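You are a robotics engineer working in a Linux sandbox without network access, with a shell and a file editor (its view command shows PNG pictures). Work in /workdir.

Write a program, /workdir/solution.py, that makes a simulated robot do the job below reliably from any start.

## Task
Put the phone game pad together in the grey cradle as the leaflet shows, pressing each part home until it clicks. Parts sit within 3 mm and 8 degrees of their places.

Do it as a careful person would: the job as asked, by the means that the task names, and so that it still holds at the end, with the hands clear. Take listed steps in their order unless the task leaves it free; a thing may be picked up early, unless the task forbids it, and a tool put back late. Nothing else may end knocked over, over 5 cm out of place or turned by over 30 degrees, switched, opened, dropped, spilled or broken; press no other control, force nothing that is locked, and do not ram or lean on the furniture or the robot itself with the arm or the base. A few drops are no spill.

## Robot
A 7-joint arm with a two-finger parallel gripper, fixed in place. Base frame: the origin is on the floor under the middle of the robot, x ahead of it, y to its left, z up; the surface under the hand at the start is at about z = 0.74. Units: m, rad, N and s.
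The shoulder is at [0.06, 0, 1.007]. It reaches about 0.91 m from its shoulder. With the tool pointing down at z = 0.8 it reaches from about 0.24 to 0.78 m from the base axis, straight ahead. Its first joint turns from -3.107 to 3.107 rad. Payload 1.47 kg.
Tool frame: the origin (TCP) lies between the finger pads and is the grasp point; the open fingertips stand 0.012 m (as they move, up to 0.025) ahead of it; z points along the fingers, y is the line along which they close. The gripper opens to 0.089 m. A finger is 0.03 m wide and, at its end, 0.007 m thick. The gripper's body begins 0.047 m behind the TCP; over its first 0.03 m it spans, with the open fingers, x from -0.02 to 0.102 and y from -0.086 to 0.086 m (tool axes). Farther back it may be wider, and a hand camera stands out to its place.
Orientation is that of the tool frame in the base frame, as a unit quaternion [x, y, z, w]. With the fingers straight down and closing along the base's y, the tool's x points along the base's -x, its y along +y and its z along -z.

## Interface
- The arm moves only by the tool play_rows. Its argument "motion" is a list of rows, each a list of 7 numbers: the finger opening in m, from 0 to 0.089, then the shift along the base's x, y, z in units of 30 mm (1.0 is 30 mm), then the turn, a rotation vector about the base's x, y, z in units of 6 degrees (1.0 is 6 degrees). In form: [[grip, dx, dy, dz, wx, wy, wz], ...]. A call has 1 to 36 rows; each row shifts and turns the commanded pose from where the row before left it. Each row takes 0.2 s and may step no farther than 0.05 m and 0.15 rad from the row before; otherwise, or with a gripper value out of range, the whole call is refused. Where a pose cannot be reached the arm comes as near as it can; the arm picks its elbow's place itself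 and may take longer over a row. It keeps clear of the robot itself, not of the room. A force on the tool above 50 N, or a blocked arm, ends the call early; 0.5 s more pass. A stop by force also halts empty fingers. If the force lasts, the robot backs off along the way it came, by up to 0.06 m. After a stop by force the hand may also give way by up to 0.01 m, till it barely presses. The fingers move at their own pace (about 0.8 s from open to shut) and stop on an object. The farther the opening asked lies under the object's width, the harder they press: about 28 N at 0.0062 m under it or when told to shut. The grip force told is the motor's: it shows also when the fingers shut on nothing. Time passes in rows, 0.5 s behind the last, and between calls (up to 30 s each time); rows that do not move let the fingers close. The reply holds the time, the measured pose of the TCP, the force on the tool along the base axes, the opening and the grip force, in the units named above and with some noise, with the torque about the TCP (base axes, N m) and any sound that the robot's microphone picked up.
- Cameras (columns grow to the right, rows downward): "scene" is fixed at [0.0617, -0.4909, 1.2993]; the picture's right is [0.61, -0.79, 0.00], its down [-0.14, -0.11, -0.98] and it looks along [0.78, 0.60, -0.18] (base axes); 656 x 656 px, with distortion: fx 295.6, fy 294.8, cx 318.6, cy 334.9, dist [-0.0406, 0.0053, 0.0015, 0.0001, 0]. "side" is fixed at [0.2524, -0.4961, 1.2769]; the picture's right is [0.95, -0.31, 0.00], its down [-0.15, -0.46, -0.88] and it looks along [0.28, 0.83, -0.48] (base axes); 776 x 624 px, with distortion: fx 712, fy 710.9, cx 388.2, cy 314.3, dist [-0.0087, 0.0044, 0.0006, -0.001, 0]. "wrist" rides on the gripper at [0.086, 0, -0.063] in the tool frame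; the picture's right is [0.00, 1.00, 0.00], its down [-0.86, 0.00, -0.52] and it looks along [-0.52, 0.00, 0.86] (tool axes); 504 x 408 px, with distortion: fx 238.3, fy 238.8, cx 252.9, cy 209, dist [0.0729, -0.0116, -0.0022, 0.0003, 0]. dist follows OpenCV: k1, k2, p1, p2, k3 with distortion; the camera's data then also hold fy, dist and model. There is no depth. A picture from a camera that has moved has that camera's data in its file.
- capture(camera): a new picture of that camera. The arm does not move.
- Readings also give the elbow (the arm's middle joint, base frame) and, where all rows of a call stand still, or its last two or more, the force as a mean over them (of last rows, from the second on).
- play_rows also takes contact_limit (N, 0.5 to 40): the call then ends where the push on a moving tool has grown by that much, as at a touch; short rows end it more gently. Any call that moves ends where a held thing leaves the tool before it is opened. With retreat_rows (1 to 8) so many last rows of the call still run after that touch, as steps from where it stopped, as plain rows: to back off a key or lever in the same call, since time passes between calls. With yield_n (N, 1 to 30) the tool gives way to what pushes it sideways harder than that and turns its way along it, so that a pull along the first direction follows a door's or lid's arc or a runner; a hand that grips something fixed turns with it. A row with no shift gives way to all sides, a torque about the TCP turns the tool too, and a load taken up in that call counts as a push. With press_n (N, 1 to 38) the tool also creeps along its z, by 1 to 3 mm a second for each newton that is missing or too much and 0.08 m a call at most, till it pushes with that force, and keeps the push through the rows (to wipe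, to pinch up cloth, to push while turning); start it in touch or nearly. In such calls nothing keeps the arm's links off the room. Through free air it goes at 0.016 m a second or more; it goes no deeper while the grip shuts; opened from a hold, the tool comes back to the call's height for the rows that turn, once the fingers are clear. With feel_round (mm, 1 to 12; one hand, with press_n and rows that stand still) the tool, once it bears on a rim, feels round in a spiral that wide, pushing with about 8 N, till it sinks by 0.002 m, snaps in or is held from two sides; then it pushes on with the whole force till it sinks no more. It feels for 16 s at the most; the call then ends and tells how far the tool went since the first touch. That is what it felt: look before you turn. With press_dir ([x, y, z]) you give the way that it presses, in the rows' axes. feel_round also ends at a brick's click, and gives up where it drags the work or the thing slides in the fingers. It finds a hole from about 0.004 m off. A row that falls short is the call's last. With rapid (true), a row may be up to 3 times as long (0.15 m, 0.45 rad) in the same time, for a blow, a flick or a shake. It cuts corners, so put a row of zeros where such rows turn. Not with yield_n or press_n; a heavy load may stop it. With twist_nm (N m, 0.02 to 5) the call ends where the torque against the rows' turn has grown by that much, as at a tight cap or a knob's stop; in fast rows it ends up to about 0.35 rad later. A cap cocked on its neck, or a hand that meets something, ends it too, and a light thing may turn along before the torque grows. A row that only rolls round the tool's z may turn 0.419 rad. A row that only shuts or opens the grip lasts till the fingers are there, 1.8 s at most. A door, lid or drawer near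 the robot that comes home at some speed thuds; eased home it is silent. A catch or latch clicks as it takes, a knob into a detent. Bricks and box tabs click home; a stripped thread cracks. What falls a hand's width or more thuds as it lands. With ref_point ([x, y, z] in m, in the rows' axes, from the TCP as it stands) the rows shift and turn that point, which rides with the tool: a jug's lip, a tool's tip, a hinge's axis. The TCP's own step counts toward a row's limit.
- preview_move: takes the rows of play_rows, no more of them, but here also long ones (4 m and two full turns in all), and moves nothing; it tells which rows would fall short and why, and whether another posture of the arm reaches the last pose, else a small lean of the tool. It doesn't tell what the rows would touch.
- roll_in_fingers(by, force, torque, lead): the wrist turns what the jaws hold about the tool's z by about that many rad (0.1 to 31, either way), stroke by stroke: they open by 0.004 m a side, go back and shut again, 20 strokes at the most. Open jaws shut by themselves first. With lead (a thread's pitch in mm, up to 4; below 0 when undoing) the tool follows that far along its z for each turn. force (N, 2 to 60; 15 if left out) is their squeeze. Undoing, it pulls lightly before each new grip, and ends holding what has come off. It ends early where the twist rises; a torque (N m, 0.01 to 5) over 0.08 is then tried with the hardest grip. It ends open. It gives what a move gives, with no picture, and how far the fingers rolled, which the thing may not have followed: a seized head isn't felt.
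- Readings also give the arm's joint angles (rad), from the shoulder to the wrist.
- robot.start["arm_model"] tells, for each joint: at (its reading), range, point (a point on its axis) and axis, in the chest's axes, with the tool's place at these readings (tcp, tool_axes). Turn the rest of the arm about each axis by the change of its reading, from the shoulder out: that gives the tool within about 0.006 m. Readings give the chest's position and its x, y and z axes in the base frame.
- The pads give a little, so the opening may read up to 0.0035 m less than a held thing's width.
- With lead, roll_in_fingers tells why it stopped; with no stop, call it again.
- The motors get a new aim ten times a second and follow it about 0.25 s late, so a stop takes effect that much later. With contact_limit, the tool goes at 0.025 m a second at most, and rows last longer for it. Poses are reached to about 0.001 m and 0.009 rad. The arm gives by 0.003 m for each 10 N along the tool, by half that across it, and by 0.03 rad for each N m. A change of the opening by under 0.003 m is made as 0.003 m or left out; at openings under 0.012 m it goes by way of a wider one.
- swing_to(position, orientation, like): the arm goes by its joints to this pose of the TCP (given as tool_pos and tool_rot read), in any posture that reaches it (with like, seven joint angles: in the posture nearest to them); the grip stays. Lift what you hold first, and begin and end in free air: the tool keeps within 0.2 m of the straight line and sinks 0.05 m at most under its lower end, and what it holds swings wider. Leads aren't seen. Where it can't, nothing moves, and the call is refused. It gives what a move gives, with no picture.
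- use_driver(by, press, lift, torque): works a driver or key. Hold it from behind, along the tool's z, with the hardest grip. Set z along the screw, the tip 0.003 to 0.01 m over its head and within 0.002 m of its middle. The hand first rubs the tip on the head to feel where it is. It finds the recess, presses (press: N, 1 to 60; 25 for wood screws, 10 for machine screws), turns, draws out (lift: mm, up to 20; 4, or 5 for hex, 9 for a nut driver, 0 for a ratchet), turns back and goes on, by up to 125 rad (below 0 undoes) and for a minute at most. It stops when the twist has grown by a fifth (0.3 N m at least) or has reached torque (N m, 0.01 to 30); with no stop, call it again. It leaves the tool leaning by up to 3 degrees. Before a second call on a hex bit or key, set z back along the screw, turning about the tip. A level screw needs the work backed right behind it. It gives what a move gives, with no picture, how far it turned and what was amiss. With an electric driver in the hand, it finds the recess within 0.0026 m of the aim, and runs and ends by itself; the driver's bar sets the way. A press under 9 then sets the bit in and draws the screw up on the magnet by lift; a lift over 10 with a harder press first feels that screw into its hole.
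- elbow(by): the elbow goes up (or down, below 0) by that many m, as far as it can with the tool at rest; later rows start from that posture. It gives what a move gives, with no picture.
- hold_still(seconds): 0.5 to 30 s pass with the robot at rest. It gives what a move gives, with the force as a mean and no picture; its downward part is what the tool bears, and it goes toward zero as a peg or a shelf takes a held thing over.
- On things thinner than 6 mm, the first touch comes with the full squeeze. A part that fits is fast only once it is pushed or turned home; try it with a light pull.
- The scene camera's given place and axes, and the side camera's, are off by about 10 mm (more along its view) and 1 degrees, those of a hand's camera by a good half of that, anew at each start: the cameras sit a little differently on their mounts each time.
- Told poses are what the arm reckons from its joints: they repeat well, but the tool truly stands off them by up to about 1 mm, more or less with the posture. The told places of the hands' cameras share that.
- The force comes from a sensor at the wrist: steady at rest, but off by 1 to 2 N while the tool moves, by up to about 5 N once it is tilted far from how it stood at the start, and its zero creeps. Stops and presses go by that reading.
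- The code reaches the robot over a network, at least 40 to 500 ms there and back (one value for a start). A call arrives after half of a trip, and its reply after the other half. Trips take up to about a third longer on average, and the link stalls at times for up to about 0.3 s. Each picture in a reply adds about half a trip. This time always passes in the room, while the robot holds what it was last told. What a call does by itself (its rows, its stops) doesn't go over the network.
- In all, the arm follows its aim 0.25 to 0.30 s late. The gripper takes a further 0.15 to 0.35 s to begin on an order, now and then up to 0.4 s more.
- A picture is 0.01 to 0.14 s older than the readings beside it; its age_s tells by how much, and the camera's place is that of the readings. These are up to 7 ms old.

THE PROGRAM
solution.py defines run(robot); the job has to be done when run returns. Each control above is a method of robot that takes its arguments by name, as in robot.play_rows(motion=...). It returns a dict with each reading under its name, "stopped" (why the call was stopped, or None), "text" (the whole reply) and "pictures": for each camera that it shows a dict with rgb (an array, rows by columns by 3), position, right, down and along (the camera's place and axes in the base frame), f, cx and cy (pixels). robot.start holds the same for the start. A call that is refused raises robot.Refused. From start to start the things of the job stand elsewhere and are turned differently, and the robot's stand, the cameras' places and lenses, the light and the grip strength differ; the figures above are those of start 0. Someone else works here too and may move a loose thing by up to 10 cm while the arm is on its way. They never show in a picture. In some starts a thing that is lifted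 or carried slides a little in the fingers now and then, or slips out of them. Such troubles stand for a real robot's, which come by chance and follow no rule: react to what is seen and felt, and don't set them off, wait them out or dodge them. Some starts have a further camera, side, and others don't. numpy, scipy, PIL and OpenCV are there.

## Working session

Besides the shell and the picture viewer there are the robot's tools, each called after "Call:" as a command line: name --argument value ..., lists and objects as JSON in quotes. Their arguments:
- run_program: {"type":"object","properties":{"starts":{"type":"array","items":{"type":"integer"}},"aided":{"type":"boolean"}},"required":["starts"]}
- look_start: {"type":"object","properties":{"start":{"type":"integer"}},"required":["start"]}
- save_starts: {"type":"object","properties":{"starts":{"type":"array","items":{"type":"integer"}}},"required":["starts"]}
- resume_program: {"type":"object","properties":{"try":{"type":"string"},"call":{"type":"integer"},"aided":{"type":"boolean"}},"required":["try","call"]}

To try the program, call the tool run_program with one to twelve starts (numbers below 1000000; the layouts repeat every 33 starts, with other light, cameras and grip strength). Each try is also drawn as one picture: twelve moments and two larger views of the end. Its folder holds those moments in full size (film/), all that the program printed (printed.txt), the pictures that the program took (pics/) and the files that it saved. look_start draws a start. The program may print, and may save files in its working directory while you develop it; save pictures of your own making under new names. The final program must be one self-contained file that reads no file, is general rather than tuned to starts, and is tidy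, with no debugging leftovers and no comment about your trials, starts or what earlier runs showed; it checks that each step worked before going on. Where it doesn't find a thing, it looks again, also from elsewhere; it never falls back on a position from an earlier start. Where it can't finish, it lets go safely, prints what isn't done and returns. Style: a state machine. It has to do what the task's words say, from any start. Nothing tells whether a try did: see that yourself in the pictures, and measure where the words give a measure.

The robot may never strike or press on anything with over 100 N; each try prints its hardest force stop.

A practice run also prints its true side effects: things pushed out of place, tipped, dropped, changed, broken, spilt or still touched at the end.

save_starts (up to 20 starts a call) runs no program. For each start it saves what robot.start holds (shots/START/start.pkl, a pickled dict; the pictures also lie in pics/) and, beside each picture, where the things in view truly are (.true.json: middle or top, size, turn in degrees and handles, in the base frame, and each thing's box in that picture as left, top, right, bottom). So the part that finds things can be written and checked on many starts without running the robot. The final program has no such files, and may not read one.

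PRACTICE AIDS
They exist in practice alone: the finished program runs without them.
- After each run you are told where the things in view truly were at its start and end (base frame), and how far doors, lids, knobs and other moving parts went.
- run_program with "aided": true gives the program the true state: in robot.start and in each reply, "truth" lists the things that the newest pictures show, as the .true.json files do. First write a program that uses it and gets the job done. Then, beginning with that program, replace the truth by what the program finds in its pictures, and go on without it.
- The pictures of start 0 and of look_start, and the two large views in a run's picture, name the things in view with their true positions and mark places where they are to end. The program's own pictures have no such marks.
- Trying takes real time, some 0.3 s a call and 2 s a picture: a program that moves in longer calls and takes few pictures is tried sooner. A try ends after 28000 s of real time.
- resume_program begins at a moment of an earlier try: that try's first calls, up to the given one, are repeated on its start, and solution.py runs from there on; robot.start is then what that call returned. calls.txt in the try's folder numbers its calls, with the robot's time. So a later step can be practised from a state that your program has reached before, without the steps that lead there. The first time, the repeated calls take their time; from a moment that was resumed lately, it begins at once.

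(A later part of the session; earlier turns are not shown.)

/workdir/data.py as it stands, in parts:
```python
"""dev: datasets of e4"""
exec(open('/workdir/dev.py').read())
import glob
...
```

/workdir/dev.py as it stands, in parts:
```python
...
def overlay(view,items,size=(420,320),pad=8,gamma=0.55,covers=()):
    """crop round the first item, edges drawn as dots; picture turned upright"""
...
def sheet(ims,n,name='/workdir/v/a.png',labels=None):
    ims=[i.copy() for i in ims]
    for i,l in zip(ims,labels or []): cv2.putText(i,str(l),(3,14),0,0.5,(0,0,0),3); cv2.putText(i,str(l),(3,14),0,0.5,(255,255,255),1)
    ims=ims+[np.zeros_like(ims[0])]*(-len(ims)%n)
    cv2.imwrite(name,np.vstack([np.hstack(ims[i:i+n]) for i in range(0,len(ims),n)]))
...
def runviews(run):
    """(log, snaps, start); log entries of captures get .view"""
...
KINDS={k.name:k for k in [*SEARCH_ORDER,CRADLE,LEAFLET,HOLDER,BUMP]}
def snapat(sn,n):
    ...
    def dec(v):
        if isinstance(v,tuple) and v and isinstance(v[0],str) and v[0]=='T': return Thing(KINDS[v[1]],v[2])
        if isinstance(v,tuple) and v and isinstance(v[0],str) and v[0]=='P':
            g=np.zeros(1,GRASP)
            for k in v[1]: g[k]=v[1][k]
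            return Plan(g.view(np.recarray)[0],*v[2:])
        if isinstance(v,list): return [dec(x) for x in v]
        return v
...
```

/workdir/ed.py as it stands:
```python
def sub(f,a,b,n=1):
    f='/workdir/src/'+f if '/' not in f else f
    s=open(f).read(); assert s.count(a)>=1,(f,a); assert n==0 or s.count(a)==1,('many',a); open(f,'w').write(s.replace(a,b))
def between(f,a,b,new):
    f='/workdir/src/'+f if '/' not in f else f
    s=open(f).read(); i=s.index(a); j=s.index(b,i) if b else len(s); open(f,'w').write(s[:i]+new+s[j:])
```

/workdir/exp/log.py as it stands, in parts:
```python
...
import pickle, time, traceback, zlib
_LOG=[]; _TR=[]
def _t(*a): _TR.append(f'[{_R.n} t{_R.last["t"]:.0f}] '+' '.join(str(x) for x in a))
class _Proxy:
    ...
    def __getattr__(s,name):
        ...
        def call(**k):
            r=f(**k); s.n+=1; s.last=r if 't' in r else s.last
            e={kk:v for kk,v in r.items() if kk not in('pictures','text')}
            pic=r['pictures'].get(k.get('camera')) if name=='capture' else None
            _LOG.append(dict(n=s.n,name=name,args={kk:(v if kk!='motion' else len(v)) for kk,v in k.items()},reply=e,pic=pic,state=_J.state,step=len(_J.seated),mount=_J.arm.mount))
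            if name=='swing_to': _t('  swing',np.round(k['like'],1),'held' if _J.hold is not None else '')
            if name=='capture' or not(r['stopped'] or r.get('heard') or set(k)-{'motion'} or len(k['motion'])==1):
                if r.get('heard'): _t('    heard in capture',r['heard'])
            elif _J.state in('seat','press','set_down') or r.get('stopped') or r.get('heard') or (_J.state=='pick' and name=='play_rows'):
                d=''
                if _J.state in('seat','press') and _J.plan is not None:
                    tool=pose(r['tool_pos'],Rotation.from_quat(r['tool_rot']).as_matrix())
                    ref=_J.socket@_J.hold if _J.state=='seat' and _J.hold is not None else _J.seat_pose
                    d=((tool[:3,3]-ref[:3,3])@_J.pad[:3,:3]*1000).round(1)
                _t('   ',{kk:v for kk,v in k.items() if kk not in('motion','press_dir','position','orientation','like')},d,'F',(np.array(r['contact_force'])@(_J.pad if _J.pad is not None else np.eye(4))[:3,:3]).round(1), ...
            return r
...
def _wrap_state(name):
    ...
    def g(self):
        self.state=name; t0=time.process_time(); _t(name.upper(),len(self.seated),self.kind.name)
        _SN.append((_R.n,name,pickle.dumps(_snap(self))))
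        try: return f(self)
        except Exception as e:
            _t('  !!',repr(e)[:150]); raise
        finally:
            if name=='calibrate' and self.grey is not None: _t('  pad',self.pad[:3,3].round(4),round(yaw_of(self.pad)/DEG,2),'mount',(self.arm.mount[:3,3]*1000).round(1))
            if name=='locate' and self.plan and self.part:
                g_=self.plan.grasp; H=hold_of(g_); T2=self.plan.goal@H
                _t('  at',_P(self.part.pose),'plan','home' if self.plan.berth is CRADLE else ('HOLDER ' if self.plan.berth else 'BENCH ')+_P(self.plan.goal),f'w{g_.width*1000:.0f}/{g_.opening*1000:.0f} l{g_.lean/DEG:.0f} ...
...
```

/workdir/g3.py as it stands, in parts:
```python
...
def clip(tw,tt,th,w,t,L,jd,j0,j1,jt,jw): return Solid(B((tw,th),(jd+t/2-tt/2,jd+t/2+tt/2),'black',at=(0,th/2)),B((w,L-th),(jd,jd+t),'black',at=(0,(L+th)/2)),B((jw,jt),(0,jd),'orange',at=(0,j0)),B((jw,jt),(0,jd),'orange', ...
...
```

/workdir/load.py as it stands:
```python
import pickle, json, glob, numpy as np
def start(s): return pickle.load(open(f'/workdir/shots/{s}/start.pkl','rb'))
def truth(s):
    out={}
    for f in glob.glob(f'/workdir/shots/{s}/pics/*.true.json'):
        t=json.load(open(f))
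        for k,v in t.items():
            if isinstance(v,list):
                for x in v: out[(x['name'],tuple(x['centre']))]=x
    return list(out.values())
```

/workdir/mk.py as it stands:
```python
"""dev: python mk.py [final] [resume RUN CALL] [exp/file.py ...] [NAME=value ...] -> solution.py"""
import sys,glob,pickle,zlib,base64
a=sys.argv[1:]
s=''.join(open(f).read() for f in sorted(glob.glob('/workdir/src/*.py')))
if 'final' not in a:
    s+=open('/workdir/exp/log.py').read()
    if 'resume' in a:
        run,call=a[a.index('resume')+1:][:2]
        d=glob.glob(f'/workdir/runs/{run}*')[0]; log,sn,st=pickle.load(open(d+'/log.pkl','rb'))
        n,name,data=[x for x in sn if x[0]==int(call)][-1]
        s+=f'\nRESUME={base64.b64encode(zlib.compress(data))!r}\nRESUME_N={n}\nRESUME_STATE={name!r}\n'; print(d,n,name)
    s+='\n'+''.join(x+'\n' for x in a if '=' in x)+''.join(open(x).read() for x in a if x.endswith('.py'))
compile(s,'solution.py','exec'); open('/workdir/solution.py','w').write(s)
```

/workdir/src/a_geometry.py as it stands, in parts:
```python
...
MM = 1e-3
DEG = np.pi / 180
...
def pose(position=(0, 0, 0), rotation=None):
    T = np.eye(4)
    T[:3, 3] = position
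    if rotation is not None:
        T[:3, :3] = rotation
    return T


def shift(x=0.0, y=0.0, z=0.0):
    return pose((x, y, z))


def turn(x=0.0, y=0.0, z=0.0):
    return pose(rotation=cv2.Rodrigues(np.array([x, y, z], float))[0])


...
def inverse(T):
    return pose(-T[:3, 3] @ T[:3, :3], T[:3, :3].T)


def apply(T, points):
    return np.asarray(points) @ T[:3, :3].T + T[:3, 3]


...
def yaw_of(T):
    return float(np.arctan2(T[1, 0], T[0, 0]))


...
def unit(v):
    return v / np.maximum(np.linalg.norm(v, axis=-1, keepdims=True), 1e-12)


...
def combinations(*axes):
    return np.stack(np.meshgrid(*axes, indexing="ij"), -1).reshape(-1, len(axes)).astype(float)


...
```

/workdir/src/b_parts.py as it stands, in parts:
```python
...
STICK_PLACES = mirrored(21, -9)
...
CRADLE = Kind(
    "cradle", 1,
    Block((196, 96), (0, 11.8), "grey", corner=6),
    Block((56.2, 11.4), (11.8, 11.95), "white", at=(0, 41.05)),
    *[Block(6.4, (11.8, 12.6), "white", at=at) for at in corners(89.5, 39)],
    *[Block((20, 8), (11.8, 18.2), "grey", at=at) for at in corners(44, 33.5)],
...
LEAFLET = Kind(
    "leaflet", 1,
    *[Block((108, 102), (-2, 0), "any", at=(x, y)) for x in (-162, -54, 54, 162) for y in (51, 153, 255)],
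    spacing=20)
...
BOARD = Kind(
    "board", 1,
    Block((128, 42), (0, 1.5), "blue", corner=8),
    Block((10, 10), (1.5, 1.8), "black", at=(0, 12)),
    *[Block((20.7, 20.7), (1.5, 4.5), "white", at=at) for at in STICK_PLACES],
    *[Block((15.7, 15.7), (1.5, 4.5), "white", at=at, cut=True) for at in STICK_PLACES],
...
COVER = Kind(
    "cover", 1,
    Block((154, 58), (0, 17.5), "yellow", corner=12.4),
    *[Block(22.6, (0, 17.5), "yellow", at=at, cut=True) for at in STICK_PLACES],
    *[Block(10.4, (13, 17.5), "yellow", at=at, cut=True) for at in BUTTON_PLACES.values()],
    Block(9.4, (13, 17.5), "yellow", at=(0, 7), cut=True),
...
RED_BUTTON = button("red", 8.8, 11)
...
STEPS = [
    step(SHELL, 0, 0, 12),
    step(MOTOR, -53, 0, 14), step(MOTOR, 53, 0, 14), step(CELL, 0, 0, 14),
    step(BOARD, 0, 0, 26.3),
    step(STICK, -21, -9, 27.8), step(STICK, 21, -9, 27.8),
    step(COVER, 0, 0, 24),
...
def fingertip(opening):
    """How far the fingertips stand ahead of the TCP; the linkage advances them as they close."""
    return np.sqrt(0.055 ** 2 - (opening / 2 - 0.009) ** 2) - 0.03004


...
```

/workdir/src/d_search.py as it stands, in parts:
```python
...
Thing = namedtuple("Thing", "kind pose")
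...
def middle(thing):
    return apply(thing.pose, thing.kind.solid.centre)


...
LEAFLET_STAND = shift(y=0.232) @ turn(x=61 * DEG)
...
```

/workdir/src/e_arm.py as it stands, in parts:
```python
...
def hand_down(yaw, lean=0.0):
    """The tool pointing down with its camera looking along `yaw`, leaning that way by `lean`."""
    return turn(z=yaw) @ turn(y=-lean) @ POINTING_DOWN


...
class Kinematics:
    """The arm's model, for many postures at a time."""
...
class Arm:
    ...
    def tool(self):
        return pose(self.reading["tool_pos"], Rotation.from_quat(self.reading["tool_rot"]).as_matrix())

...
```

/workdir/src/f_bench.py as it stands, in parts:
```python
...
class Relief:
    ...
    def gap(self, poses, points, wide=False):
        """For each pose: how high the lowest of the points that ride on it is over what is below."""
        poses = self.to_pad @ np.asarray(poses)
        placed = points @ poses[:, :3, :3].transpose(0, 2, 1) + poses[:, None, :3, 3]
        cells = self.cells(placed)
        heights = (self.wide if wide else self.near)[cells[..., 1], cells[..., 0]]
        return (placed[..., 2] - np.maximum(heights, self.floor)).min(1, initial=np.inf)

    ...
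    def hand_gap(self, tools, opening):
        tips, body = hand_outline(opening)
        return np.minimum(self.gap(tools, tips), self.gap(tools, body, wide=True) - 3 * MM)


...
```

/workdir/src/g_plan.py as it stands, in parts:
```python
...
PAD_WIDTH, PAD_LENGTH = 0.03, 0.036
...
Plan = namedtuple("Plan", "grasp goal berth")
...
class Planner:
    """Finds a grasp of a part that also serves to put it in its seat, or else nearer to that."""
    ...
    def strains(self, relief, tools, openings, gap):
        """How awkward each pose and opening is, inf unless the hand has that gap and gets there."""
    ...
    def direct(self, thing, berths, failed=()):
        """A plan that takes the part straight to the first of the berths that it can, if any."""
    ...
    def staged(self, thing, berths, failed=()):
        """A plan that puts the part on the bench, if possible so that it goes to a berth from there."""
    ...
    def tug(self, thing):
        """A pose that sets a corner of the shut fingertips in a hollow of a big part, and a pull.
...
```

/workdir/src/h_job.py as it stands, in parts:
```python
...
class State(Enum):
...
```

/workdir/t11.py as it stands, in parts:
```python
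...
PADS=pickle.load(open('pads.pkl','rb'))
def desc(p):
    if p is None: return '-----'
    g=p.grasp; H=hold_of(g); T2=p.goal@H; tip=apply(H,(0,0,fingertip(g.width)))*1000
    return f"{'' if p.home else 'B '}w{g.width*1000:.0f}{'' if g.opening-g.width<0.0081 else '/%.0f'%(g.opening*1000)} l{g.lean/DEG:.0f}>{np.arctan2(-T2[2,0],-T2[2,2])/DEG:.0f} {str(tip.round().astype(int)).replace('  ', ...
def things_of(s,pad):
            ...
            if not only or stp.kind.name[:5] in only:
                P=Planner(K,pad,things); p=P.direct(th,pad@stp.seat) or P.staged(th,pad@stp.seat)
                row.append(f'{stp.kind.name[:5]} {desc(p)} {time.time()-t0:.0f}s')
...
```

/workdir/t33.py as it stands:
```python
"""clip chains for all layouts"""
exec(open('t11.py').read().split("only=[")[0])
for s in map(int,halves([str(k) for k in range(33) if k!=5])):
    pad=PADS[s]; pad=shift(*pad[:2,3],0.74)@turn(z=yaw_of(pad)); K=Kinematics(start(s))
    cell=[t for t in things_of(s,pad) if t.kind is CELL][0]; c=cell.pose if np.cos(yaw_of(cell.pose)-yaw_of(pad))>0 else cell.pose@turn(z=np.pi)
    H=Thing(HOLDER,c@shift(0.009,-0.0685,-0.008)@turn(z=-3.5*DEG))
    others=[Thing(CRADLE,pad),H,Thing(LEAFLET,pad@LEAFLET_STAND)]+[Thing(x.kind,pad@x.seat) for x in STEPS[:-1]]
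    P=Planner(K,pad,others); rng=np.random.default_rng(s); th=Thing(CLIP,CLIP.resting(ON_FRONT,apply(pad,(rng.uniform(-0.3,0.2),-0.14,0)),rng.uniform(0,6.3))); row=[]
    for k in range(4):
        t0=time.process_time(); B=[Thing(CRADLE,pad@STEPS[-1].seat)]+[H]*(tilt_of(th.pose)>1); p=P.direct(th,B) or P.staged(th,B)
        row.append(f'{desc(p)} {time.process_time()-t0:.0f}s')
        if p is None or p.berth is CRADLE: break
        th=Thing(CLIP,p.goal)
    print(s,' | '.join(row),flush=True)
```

```bash
cd /workdir && cat src/d_search.py
```

```text
# ---------------------------------------------------------------- finding parts by their paints

# The looks of each paint relative to the cradle's grey: warmth, greenness and log brightness,
# and their spreads along the hue, across the hue and in brightness
PAINTS = {
    "mat": [(-0.42, 0.0, -0.4, 0.1, 0.03, 0.3)],
    "wood": [(0.48, 0.08, 0.35, 0.085, 0.03, 0.33), (0.72, 0.12, -0.2, 0.14, 0.035, 0.35)],
    "black": [(0.02, 0.0, -0.9, 0.11, 0.04, 0.45), (0.25, 0.04, -1.3, 0.15, 0.05, 0.45),
              (0.0, 0.0, -0.15, 0.08, 0.03, 0.25)],
    "white": [(0.09, 0.01, 0.6, 0.09, 0.025, 0.3)],
    "blue": [(-1.1, -0.06, -0.3, 0.22, 0.05, 0.35)],
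    "green": [(-0.23, 0.48, -0.2, 0.18, 0.1, 0.4)],
    "teal": [(-0.8, 0.5, -0.5, 0.3, 0.13, 0.6)],
    "purple": [(-0.2, -0.55, -0.4, 0.2, 0.12, 0.7)],
    "red": [(1.35, -0.5, -0.5, 0.38, 0.12, 0.6), (0.65, -0.2, 0.3, 0.2, 0.07, 0.3)],
    "orange": [(1.55, 0.08, -0.3, 0.35, 0.09, 0.6), (0.85, 0.0, 0.5, 0.2, 0.05, 0.25)],
    "yellow": [(1.3, 0.42, 0.2, 0.3, 0.07, 0.4), (0.6, 0.18, 0.75, 0.15, 0.04, 0.3)],
}
# Surfaces that look like any of several paints; pale ones may also take on the tint of the bench
BLENDS = {"pale": ("white",), "grey": ("black", "white"), "any": tuple(PAINTS)}

Thing = namedtuple("Thing", "kind pose")
Match = namedtuple("Match", "pose amount share")


def middle(thing):
    return apply(thing.pose, thing.kind.solid.centre)


def solids(things):
    return [(thing.kind.solid, thing.pose) for thing in things]


def cradle_grey(views, pad):
    plate = apply(pad, grid(np.linspace(-0.07, 0.07, 15), np.linspace(-0.025, 0.025, 6), 0.012))
    return np.nanmedian([sample(view.rgb, view.project(plate), (np.nan,) * 3) for view in views], (0, 1, 2))


def tones_of(rgb, grey):
    red, green, blue = np.log(rgb / grey + 0.12).astype(np.float32).transpose(2, 0, 1)
    return np.array([red - blue, green - (red + blue) / 2, (red + green + blue) / 3])


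def log_likelihood(offsets, spreads):
    squares = sum((offset / spread) ** 2 for offset, spread in zip(offsets, spreads))
    return -4.5 * np.log1p(squares / 6) - float(np.log(np.prod(spreads)))


def paint_likelihood(tones, look):
    cos, sin = unit(np.array(look[:2] if np.hypot(*look[:2]) > 0.2 else [1, 0.17])).tolist()
    warmth, greenness, light = (tone - value for tone, value in zip(tones, look))
    return log_likelihood((cos * warmth + sin * greenness, cos * greenness - sin * warmth, light), look[3:])


class Evidence:
    """Where a view speaks for (1) or against (-1) each paint, beyond what known things explain."""

    def __init__(self, view, grey, known=()):
        self.view = view
        tones = tones_of(cv2.GaussianBlur(view.rgb, None, 0.6), grey)
        odds = {paint: np.max([paint_likelihood(tones, look) for look in looks], 0)
                for paint, looks in PAINTS.items()}
        around = tones_of(cv2.medianBlur(view.rgb.astype(np.uint8), 61), grey)
        gloss = log_likelihood(tones - around, (0.06, 0.025, 0.15)) - 99 * (np.abs(around[0] - 0.33) > 0.15)
        bench = np.max([odds.pop("mat"), odds.pop("wood"), gloss], 0).astype(np.float32)
        likeliest = np.max(list(odds.values()), 0)
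        self.bench = np.tanh((bench - likeliest) / 3)
        self.images = {paint: np.tanh(np.minimum(odds[paint] - bench, 1.2 * (odds[paint] - likeliest) + 5) / 3)
                       for paint in odds}
        self.images["pale"] = np.maximum(self.images["white"], -0.5 * (1 - self.bench))
        self.images["grey"] = np.maximum(self.images["white"], self.images["black"])
        self.images["any"] = np.zeros_like(bench)
        self.open = np.ones_like(bench)
        for solid, T in view.covers + solids(known):
            self.explain(solid, T)

    def explain(self, solid, T):
        """Takes the pixels of a known thing out: they count only for paints that it has not."""
        mask = np.zeros(self.bench.shape, np.uint8)
        for block in solid.blocks:
            if not block.cut:
                outline = cv2.convexHull(self.view.project(apply(T, block.vertices)).round().astype(np.int32))
                cv2.fillConvexPoly(mask, outline, 1)
                cv2.polylines(mask, [outline], True, 1, 3)
        mask = mask > 0
        own = {"black"}.union(*[BLENDS.get(block.paint, [block.paint]) for block in solid.blocks])
        self.open[mask] = 0
        for paint, image in self.images.items():
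            image[mask] = 0 if own & set(BLENDS.get(paint, [paint])) else np.maximum(image[mask], 0)

    def weigh(self, solid, T, offsets, fineness):
        """The area of a solid's image, and for each offset the evidence in it less that round it."""
        eye = apply(inverse(T), self.view.eye)
        sight = solid.centre - eye
        spans = solid.hull - solid.centre
        spans -= np.outer(spans @ unit(sight), unit(sight))
        across = np.linalg.svd(spans, full_matrices=False)[2][:2]
        low = (spans @ across.T).min(0) * 1.1 - 3 * MM
        size = (spans @ across.T).max(0) * 1.1 + 3 * MM - low
        cell = np.sqrt(np.prod(size)) / fineness
        fan = grid(*[start + np.arange(cell / 2, length, cell) for start, length in zip(low, size)])
        rays = unit(sight + fan[..., :2].reshape(-1, 2) @ across)
        depth, block = solid.cast(eye, rays)
        inside = block >= 0
        points = apply(T, eye + rays * np.where(inside, depth, np.linalg.norm(sight))[:, None])
        pixels = self.view.project(points)
        flow = (self.view.project(points + MM * np.eye(3)[:, None]) - pixels) / MM
        pixels = pixels + np.tensordot(offsets, flow, 1)
        total = -np.maximum(0, sample(self.images[solid.paints[0]], pixels[:, ~inside])).sum(1)
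        for paint in set(solid.paints[block[inside]]):
            image = self.images[paint]
            if len(set(solid.paints[:-1])) > 1:
                image = cv2.addWeighted(image, 0.5, cv2.dilate(image, None), 0.5, 0)
            total += sample(image, pixels[:, solid.paints[block] == paint]).sum(1)
        return inside.sum() * cell ** 2, total * cell ** 2


def best_match(solid, poses, evidences, offsets=np.zeros((1, 3)), fineness=18):
    """The pose and offset with the most evidence; `share` is its part of what there could be."""
    best = None
    for T in poses:
        areas, amounts = zip(*[evidence.weigh(solid, T, offsets, fineness) for evidence in evidences])
        amount = np.mean(amounts, 0)
        if best is None or amount.max() > best.amount:
            best = Match(shift(*offsets[amount.argmax()]) @ T, amount.max(), amount.max() / np.mean(areas))
    return best


def square(span, count, heights=(0,)):
    steps = np.linspace(-span, span, count)
    return np.vstack([grid(steps, steps, z).reshape(-1, 3) for z in heights])


def yaw_step(kind):
    return (10 if kind.solid.radius > 0.02 else 20) * DEG


def search(kind, rest, place, evidences, span):
    """The best way for a part to lie in one resting pose within a span of a place."""
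    solid, floor, step = kind.solid, kind.floors.mean(), yaw_step(kind)
    count = 2 * int(span / max(1.5 * MM, solid.radius / 20)) + 3
    found = best_match(solid, [kind.resting(rest, place + floor * UP, yaw) for yaw in kind.yaws(rest, step)],
                       evidences, square(span, count)).pose
    return best_match(solid, [about_middle(solid, found, turn(z=k * step / 3)) for k in range(-2, 3)],
                      evidences, square(4 * span / count, 9, kind.floors - floor), fineness=26)


def spots(kind, evidences, pad, area, count):
    """The places on the bench where the kind's paints stand out most, and how exact they are."""
    solid, cell = kind.solid, 2 * MM
    narrow, long = np.sort(np.abs(apply(kind.rests[0], solid.high - solid.low)[:2]))
    ground = apply(pad, grid(*[np.arange(low, high, cell) for low, high in area], kind.floors.mean() + 8 * MM))
    pixels = [evidence.view.project(ground) for evidence in evidences]
    weights = [(0.25 / np.linalg.norm(ground - evidence.view.eye, axis=2)) ** 4 for evidence in evidences]
    seen = np.maximum(0.7, sum(w * sample(e.open, p) for e, p, w in zip(evidences, pixels, weights)))
    flanks = [np.round(long / cell * np.array([np.cos(a), np.sin(a)])).astype(int) for a in np.arange(12) * 15 * DEG]
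    heat = 0
    for paint in set(solid.paints[:-1]):
        total = sum(w * sample(e.images[paint].clip(0), p) for e, p, w in zip(evidences, pixels, weights))
        level = cv2.GaussianBlur(total / seen, None, (narrow + long) / cell / 7)
        line = np.max([np.minimum(np.roll(level, way, (0, 1)), np.roll(level, -way, (0, 1))) for way in flanks], 0)
        heat += np.maximum(0, level - line) ** 0.7
    places = []
    for _ in range(count):
        row, column = np.unravel_index(heat.argmax(), heat.shape)
        places.append(np.r_[ground[row, column, :2], pad[2, 3]])
        cv2.circle(heat, (int(column), int(row)), int(long * 0.7 / cell), -1, -1)
    return places, 0.3 * long - 0.1 * narrow + 2 * MM


def clearest(evidences, point, count):
    """The views that show a point best."""
    def badness(evidence):
        view = evidence.view
        hidden = not view.shows(view.project(point), 20) or view.hides(point[None])[0]
        return np.linalg.norm(point - view.eye) + hidden
    ranked = sorted(evidences, key=badness)[:count]
    return ranked[:1] + [evidence for evidence in ranked[1:] if badness(evidence) < 1]


def find(kind, evidences, pad, area, doubts=()):
    """The likeliest pose of a part in an area of the bench; at `doubts` it was sought in vain."""
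    places, span = spots(kind, evidences, pad, area, (3 if kind.solid.radius > 0.025 else 6) + len(doubts))
    rated = []
    for rest, prior in zip(kind.rests, (1, 0.4, 0.3, 0.3)):
        for place in places:
            match = search(kind, rest, place, clearest(evidences, place, 3), span)
            centre = apply(match.pose, kind.solid.centre)
            trust = 0.4 ** sum(np.linalg.norm((centre - doubt)[:2]) < kind.solid.radius + 5 * MM for doubt in doubts)
            trust *= all(low < value < high for value, (low, high) in zip(apply(inverse(pad), centre), area))
            rated.append((prior * trust * match.amount * abs(match.share), trust, match))
        _, trust, best = max(rated, key=lambda entry: entry[0])
        if trust * best.share > 0.3:
            break
    return best


LEAFLET_STAND = shift(y=0.232) @ turn(x=61 * DEG)


def find_leaflet(evidences, pad):
    """The leaflet leans behind the mat, where the bench does not show."""
    xs = np.arange(-0.36, 0.36, 2 * MM)
    stand = pad @ LEAFLET_STAND
    strip = apply(stand, grid(xs, np.arange(0.01, 0.05, 2 * MM)))
    pixels = [evidence.view.project(strip) for evidence in evidences]
    covered = sum(sample(-evidence.bench, p) for evidence, p in zip(evidences, pixels))
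    seen = sum(evidence.view.shows(p) for evidence, p in zip(evidences, pixels))
    x = xs[np.convolve((covered / np.maximum(seen, 1)).mean(0), np.ones(215), "same").argmax()]
    return Thing(LEAFLET, stand @ shift(x))


CARD = 4 * MM  # a part may lie with one edge on a card this thick


def likely_poses(kind, rest, place, evidences, covers):
    """A few ways for a part to lie near a place in one resting pose, by its paints and its edges."""
    solid, floor, step = kind.solid, kind.floors.mean(), yaw_step(kind)
    offsets = square(4 * MM + solid.radius / 5, 11, kind.floors - floor)
    matches = [best_match(solid, [kind.resting(rest, place + floor * UP, yaw)], evidences, offsets)
               for yaw in kind.yaws(rest, step)]
    across = spread(min(9 * MM, 2 * MM + solid.radius / 4), 0.9 * MM)
    yaws = spread(0.6 * step * (len(matches) > 1), 0.9 * MM / solid.radius)
    found = []
    for match in sorted(matches, key=lambda match: -match.amount)[:1 + round(0.3 / solid.radius)]:
        heights = kind.floors + place[2] - apply(match.pose, solid.hull)[:, 2].min()
        steps = combinations(across, across, heights, 0, 0, yaws)
        for T, share in scan(solid, match.pose, [evidence.view for evidence in evidences], steps, covers, 2):
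            found.append(Fit(T, 1.5 * share + best_match(solid, [T], evidences, fineness=30).share))
    return [entry.pose for entry in sorted(found, key=lambda entry: -entry.support)[:3]]


def refine(kind, place, evidences, covers):
    """The pose of a part that lies near a place, from close views, and how well it explains them."""
    solid, views = kind.solid, [evidence.view for evidence in evidences]

    def rated(T, tilt, handicap):
        found = fit(solid, T, views, [2 * MM] * 3 + [tilt, tilt, 0.05 if kind.turns or tilt_of(T) > 1 else LOCKED],
                    covers=covers)
        share = best_match(solid, [found.pose], evidences, fineness=60).share
        return Fit(found.pose, found.support + share - handicap)

    flat = []
    for rest, handicap in zip(kind.rests, (0, 0.08, 0.12, 0.12)):
        found = [rated(T, LOCKED, handicap) for T in likely_poses(kind, rest, place, evidences, covers)]
        flat.append(max(found, key=lambda f: f.support))
    best = max(flat, key=lambda f: f.support)
    slope = CARD / np.linalg.norm(solid.hull[:, :2], axis=1).max() / 2
    starts = [(flat[0].pose, 0.1)] + [(best.pose, 0.2)] * (best is not flat[0])
    for (start, handicap), way in itertools.product(starts, np.arange(6) * 60 * DEG):
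        found = rated(about_middle(solid, start, turn(*1.3 * slope * np.array([np.cos(way), np.sin(way)]))),
                      slope, handicap)
        if found.support > best.support and np.linalg.norm(rotation_between(start, found.pose)[:2]) > 0.75 * slope:
            best = found
    return best


def level_sigma(kind, T, spread):
    """The freedom of a part that can only slide and turn on what it lies on."""
    return [spread, spread, LOCKED, LOCKED, LOCKED, 0.03 if kind.turns or tilt_of(T) > 1 else LOCKED]


def settle(kind, T, views, bench, covers):
    """Fits a part anew at the height of the floor that it seems to lie on."""
    heights = apply(T, kind.solid.hull)[:, 2] - bench
    drop = min(kind.floors - heights.min(), key=abs)
    if abs(drop) > 1.5 * MM:
        return T
    return fit(kind.solid, shift(z=drop) @ T, views, level_sigma(kind, T, MM), reaches=(2, 1.5), covers=covers).pose


def examine(kind, guess, views, covers):
    """The pose of a part that lies on the assembly near a guess, by its edges alone."""
    solid = kind.solid
    far, near, tilts = spread(7 * MM, 0.9 * MM), spread(MM, MM), spread(min(0.25, 5 * MM / solid.radius), 1.3 * MM / solid.radius)
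    sigma = [2 * MM] * 3 + [0.05, 0.05, 0.05 if kind.turns else LOCKED]
    found = []
    for T, _ in scan(solid, guess, views, combinations(far, far, far, 0, 0, 0), covers, 3):
        T = scan(solid, T, views, combinations(near, near, near, tilts, tilts, tilts if kind.turns else 0), covers)[0].pose
        found.append(fit(solid, T, views, sigma, covers=covers))
    return max(found + [fit(solid, guess, views, sigma, covers=covers)], key=lambda entry: entry.support)


def find_carried(kind, expected, view, askew):
    """The pose of a part in the jaws, which may have turned as they shut and slid down since."""
    solid, closing = kind.solid, view.tool[:3, 1]
    if askew:
        near, yaws = spread(4 * MM, MM), np.linspace(0.1, -1.1, 45) * askew
        expected = scan(solid, expected, [view], combinations(near, near, 0, 0, 0, yaws))[0].pose
    still = fit(solid, expected, [view], level_sigma(kind, expected, 0.5 * MM))
    swing = 0.25 * (solid.radius > 0.035)
    axes = np.c_[np.cross(closing, UP), closing, UP]
    steps = combinations(0, 0, np.arange(-11, 4, 0.5) * MM, 0, spread(swing, MM / solid.radius), 0)
    guess = scan(solid, expected, [view], (steps.reshape(-1, 3) @ axes.T).reshape(-1, 6))[0].pose
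    slid = fit(solid, guess, [view], [0.1 * MM, 0.3 * MM, 2 * MM, LOCKED, LOCKED + swing / 10, 0.01],
               pose(apply(guess, solid.centre), axes))
    shoved = np.linalg.norm(apply(still.pose, solid.centre) - apply(expected, solid.centre)) > 1.3 * MM
    return slid if slid.support > still.support * (0.9 if shoved else 1.35) else still


def find_holder(cell, evidences):
    """The clip holder, if it shows on either side of the cell, whose card it shares."""
    guesses = [cell.pose @ turn(z=way) @ shift(x * MM, -0.0685, -0.008) for way in (0, np.pi) for x in (5, 9, 13)]
    found = max((fit(HOLDER.solid, T, [evidence.view for evidence in clearest(evidences, T[:3, 3], 2)],
                     level_sigma(HOLDER, T, 3 * MM), reaches=(4, 3, 2)) for T in guesses),
                key=lambda found: found.support)
    return [Thing(HOLDER, found.pose)] if found.support > 0.6 else []
```

```bash
cd /workdir && python - <<'E'
from ed import *
sub('/workdir/dev.py',"return Plan(g.view(np.recarray)[0],*v[2:])","return Plan(g.view(np.recarray)[0],v[2],CRADLE if v[3] is True else KINDS.get(v[3]))")
L='/workdir/exp/log.py'
sub(L,"elif _J.state in('seat','press','set_down') or","elif _J.state in('seat','press','set_down','stand_up','draw_near') or")
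sub(L,"if _J.state in('seat','press') and _J.plan is not None:","if _J.state in('seat','press','stand_up') and _J.plan is not None:")
sub(L,"if _J.state=='seat' and _J.hold is not None","if _J.state!='press' and _J.hold is not None")
sub(L,"_LOG=[]; _TR=[]","_LOG=[]; _TR=[]; MAX_CALLS=850; MAX_CPU=700; STOP_AT=99; RESUME_N=0")
sub(L,"        self.state=name; t0=time.process_time();","        if _R.n-RESUME_N>MAX_CALLS or time.process_time()>MAX_CPU or len(self.seated)>=STOP_AT: print('WATCHDOG',name); return State.DONE\n        self.state=name; t0=time.process_time();")
sub('/workdir/t11.py',"""{'' if p.home else 'B '}""","""{'' if p.berth is CRADLE else 'H ' if p.berth else 'B '}""")
sub('/workdir/t11.py',"p=P.direct(th,pad@stp.seat) or P.staged(th,pad@stp.seat)","B=[Thing(CRADLE,pad@stp.seat)]; p=P.direct(th,B) or P.staged(th,B)")
E
grep -n "entry" src/*.py | head; nproc; cat par.sh; grep -n "def halves" -A6 data.py; python mk.py; (export OMP_NUM_THREADS=1; time timeout 560 ./par.sh t33.py)
```

```text
src/d_search.py:194:        _, trust, best = max(rated, key=lambda entry: entry[0])
src/d_search.py:232:    return [entry.pose for entry in sorted(found, key=lambda entry: -entry.support)[:3]]
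src/d_search.py:283:    return max(found + [fit(solid, guess, views, sigma, covers=covers)], key=lambda entry: entry.support)
2
#!/bin/bash
export OMP_NUM_THREADS=1
python $1 9 21 2 16 24 26 > /tmp/o1 2>&1 &
python $1 31 7 1 3 22 12; wait; cat /tmp/o1
20:def halves(names):
21-    import sys,subprocess,os
22-    if len(sys.argv)>1: return [n for n in names if any(n==a or (a.endswith('*') and n.startswith(a[:-1])) for a in sys.argv[1:])]
23-    ps=[subprocess.Popen([sys.executable,sys.argv[0],*names[k::2]],stdout=subprocess.PIPE,stderr=subprocess.STDOUT,text=True,env={**os.environ,'OMP_NUM_THREADS':'1'}) for k in (0,1)]
24-    for p in ps: print(p.communicate()[0],end='')
25-    return []
26-def close_set(name):
1 w30/57 l-62>28 [ 0 5 10] 1s
3 w30 l-57>33 [ 0 4 32] 1s
7 H w30/47 l-57>33 [ 0 4 48] 1s | w30 l0>0 [ 0 0 78] 4s
12 w30/57 l-57>33 [ 0 4 32] 1s
22 H w30 l-57>33 [ 0 4 32] 1s | w30 l0>0 [ 0 0 78] 4s
31 w30 l-57>33 [ 0 4 32] 1s
2 w30 l-57>33 [ 0 4 32] 1s
9 H w30/47 l-57>33 [ 0 4 32] 1s | w30 l0>0 [ 0 0 78] 4s
16 w30 l-57>33 [ 0 4 32] 1s
21 H w30/57 l-57>33 [ 0 4 52] 1s | w30 l0>0 [ 0 0 78] 4s
24 w30 l-57>33 [ 0 4 32] 1s
26 H w30/57 l-57>33 [ 0 4 25] 1s | w30 l0>0 [ 0 0 78] 4s
real	0m19.676s
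user	0m30.089s
sys	0m3.786s
```

```bash
cd /workdir && export OMP_NUM_THREADS=1; time timeout 500 python t33.py; cat > t34.py <<'E'
exec(open('/workdir/data.py').read())
exec(open('t11.py').read().split("only=[")[0])
for s,kind in ((21,BOARD),(21,COVER),(22,COVER),(0,BOARD),(9,BOARD)):
    pad=PADS[s]; pad=shift(*pad[:2,3],0.74)@turn(z=yaw_of(pad)); K=Kinematics(start(s))
    things=things_of(s,pad)+[Thing(CRADLE,pad),Thing(LEAFLET,pad@LEAFLET_STAND)]
    idx=[k for k,x in enumerate(STEPS) if x.kind is kind][0]
    th=[t for t in things if t.kind is kind][0]
    things=[t for t in things if t is not th and t.kind not in [x.kind for x in STEPS[:idx]]]+[Thing(x.kind,pad@x.seat) for x in STEPS[:idx]]
    P=Planner(K,pad,things); B=[Thing(CRADLE,pad@STEPS[idx].seat)]
    for k in range(3):
        p=P.direct(th,B) or (kind is not BOARD and P.staged(th,B)) or None
        print(s,kind.name,(apply(inverse(pad),middle(th))*1000).round(),round(float(np.linalg.norm((middle(th)-K.shoulder)[:2])),3),desc(p))
        if p: break
        try: tool,pull=P.tug(th)
        except Setback as e: print('  ',e); break
        print('   tug',(pull@th.pose[:3,:3]*1000).round(),'lean',np.arccos(-tool[2,2])/DEG); th=Thing(kind,shift(*pull)@th.pose)
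E
python t34.py
```

```text
0 H w30/57 l-57>33 [ 0 10 22] 1s | w30 l0>0 [ 0 0 78] 4s
2 w30 l-57>33 [ 0 4 32] 1s
4 H w30 l-57>33 [ 0 4 32] 1s | w30 l0>0 [ 0 0 78] 4s
7 H w30/47 l-57>33 [ 0 4 48] 1s | w30 l0>0 [ 0 0 78] 4s
9 H w30/47 l-57>33 [ 0 4 32] 1s | w30 l0>0 [ 0 0 78] 4s
11 w30/68 l-57>33 [ 0 4 12] 1s
13 H w30/47 l-57>33 [ 0 4 32] 1s | w30 l0>0 [ 0 0 78] 4s
15 B w30 l0>0 [ 0 -6 45] 9s | H w30/47 l-57>33 [ 0 4 52] 1s | w30 l0>0 [ 0 0 78] 4s
17 w30 l-57>33 [ 0 4 32] 1s
19 w30 l-62>28 [ 0 5 33] 1s
21 H w30/57 l-57>33 [ 0 4 52] 1s | w30 l0>0 [ 0 0 78] 4s
23 w30 l-57>33 [ 0 4 32] 1s
25 w30/47 l-62>28 [ 0 5 33] 1s
27 H w30/68 l-57>33 [ 0 10 22] 1s | w30 l0>0 [ 0 0 78] 4s
29 B w30 l0>0 [ 0 -6 45] 7s | w30/47 l-57>33 [ 0 4 32] 1s
31 w30 l-57>33 [ 0 4 32] 1s
1 w30/57 l-62>28 [ 0 5 10] 1s
3 w30 l-57>33 [ 0 4 32] 1s
6 B w30 l0>0 [ 0 -6 45] 10s | H w30/47 l-57>33 [ 0 4 32] 1s | w30 l0>0 [ 0 0 78] 4s
8 w30/47 l-62>28 [ 0 5 33] 1s
10 w30/68 l-57>33 [ 0 4 32] 1s
12 w30/57 l-57>33 [ 0 4 32] 1s
14 H w30/47 l-57>33 [ 0 4 32] 1s | w30 l0>0 [ 0 0 78] 4s
16 w30 l-57>33 [ 0 4 32] 1s
18 w30/57 l-62>28 [ 0 5 30] 1s
20 w30 l-62>28 [ 0 5 33] 1s
22 H w30 l-57>33 [ 0 4 32] 1s | w30 l0>0 [ 0 0 78] 4s
24 w30 l-57>33 [ 0 4 32] 1s
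26 H w30/57 l-57>33 [ 0 4 25] 1s | w30 l0>0 [ 0 0 78] 4s
28 H w30 l-57>33 [ 0 4 32] 1s | w30 l0>0 [ 0 0 78] 4s
30 w30 l-57>33 [ 0 4 32] 1s
32 H w30/57 l-57>33 [ 0 4 32] 1s | w30 l0>0 [ 0 0 78] 4s
21 board [-186.  149.   14.] 0.862 -----
   it is out of reach
21 cover [ 28. 157.  13.] 0.79 w58 l-25>-25 [38 0 7]
22 cover [218. 173.  13.] 0.821 -----
   tug [ -6. -60.   0.] lean 35.0
22 cover [201. 116.  13.] 0.761 w58/88 l-33>-33 [7 0 9]
0 board [-177.  157.   14.] 0.836 w42/60 l-45>-45 [25 0 6]
9 board [-185.  150.   14.] 0.815 w42 l-57>-57 [46 0 8]
real	1m5.700s
user	1m44.704s
sys	0m9.074s
```

```bash
cd /workdir && export OMP_NUM_THREADS=1; cat > t35.py <<'E'
exec(open('/workdir/data.py').read())
log,sn,st=runviews('020_start87'); J=snapat(sn,177); K=Kinematics(st); P=Planner(K,J.pad,J.others)
thing=J.part; self=P
print(thing.kind.name,apply(inverse(J.pad),middle(thing)),[(t.kind.name,(apply(inverse(J.pad),middle(t))*1000).round()) for t in J.others if np.linalg.norm(middle(t)-middle(thing))<0.15])
solid, shoulder = thing.kind.solid, self.kinematics.shoulder
print('shoulder',apply(inverse(J.pad),shoulder),'yaw',yaw_of(inverse(J.pad)@thing.pose)/DEG)
hollows = apply(thing.pose, [(x * MM, y * MM, solid.high[2]) for x, y in STICK_PLACES])
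hollow = min(hollows, key=lambda point: np.linalg.norm(point - shoulder))
inward = unit((shoulder - hollow) * (1, 1, 0))
tools = np.array([shift(*hollow) @ hand_down(np.arctan2(inward[1], inward[0]) + aside, lean)
                  @ shift(x=-PAD_WIDTH / 2, z=-fingertip(0))
                  for lean, aside in combinations((-35, -45), (0, -15, 15, -30, 30)) * DEG])
print(self.strains(self.relief, tools, np.zeros(len(tools)), 0), self.relief.hand_gap(tools,0), K.strains(tools))
limit = np.array((25, 9, 0) if thing.kind is BOARD else (60, 60, 0)) * MM
pull = thing.pose[:3, :3] @ np.clip(0.06 * inward @ thing.pose[:3, :3], -limit, limit) * (1, 1, 0)
shares = np.linspace(0.1, 1, 10)
print(pull@thing.pose[:3,:3],self.relief.gap([shift(*share * pull) @ thing.pose for share in shares], solid.skin, wide=True))
V=[e['view'] for e in log if 'view' in e and e['n']<=177][-2:]
sheet([overlay(v,[(BOARD.solid,J.part.pose)],size=(700,450),pad=50) for v in V],2)
E
python t35.py
```

```text
board [-0.1859  0.1489  0.0141] [('orange button', array([-183.,    1.,   10.]))]
shoulder [ 0.2308 -0.6066  0.2663] yaw 3.1029431631948845
[inf inf inf inf inf inf inf inf inf inf] [-0.0008 -0.0008 -0.0008 -0.0008 -0.0008 -0.0048 -0.0048 -0.0048 -0.0048 -0.0048] [0.021  0.0857 0.0857    inf    inf 0.3596 0.351  0.3509 0.1873 0.1872]
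[ 0.025 -0.009  0.   ] [0.0118 0.0118 0.0118 0.0118 0.0118 0.0118 0.0118 0.0118 0.0118 0.0118]
```

View /workdir/v/a.png

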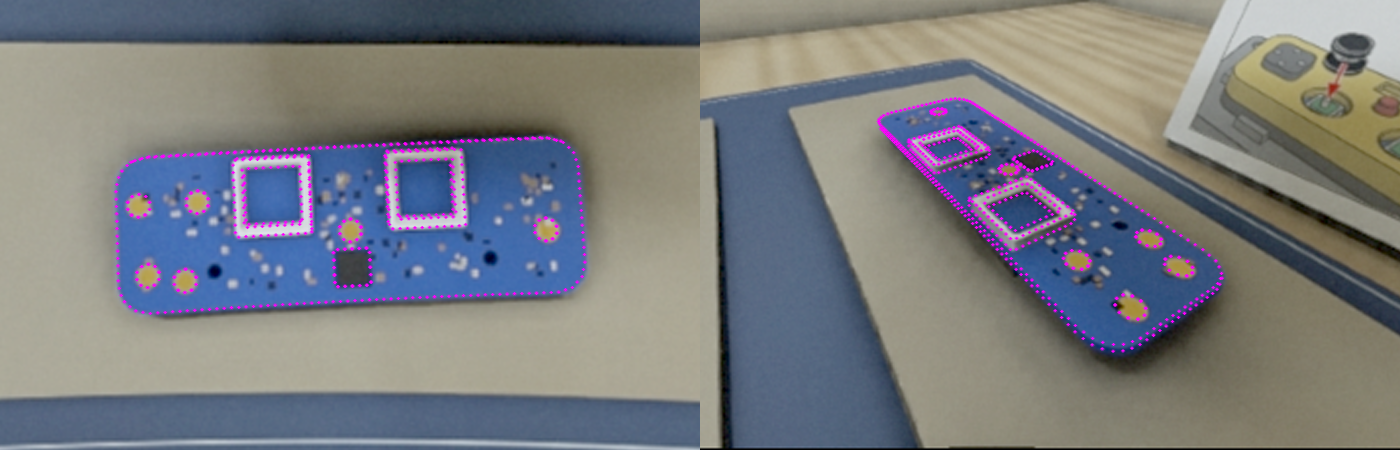

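```bash
cd /workdir && export OMP_NUM_THREADS=1; python - <<'E'
from ed import *
sub('g_plan.py',"@ shift(x=-PAD_WIDTH / 2, z=-fingertip(0))","@ shift(x=PAD_WIDTH / 2, z=-fingertip(0))")
E
python t34.py; cat > t36.py <<'E'
exec(open('/workdir/data.py').read())
exec(open('t11.py').read().split("only=[")[0])
log,sn,st=runviews('021_start68'); K=Kinematics(st)
seen=[]
for n,name,_ in sn:
    if name=='pick':
        J=snapat(sn,n)
        if J.kind is RED_BUTTON:
            seen.append(n)
            if len(seen)>3: break
            P=Planner(K,J.pad,J.others); th=J.part; L=inverse(J.pad)@th.pose
            print(n,(L[:3,3]*1000).round(1),L[:3,2].round(2),desc(P.direct(th,J.berths)),'|',desc(P.staged(th,J.berths)))
E
python t36.py
```

```text
21 board [-186.  149.   14.] 0.862 -----
   tug [25. -9.  0.] lean 44.999999999999986
21 board [-160.  142.   14.] 0.843 w42/82 l-57>-57 [-13  0  8]
21 cover [ 28. 157.  13.] 0.79 w58 l-25>-25 [38 0 7]
22 cover [218. 173.  13.] 0.821 -----
   tug [ -6. -60.   0.] lean 35.00000000000003
22 cover [201. 116.  13.] 0.761 w58/88 l-33>-33 [7 0 9]
0 board [-177.  157.   14.] 0.836 w42/60 l-45>-45 [25 0 6]
9 board [-185.  150.   14.] 0.815 w42 l-57>-57 [46 0 8]
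287 [-84.5 -59.1   4.5] [-0.64 -0.77  0.  ] ----- | B w9 l-45>-45 [16 10 6]
326 [-187.  -117.7    4.5] [ 0.45 -0.89 -0.  ] ----- | B w9 l0>-62 [-3 0 18]
344 [-330.3 -203.5    4.5] [ 0.03 -1.   -0.  ] ----- | B w9 l0>-62 [-3 0 18]
```

```bash
cd /workdir && python mk.py && cp -r src bak/src_2100
```

```text
(no output)
```

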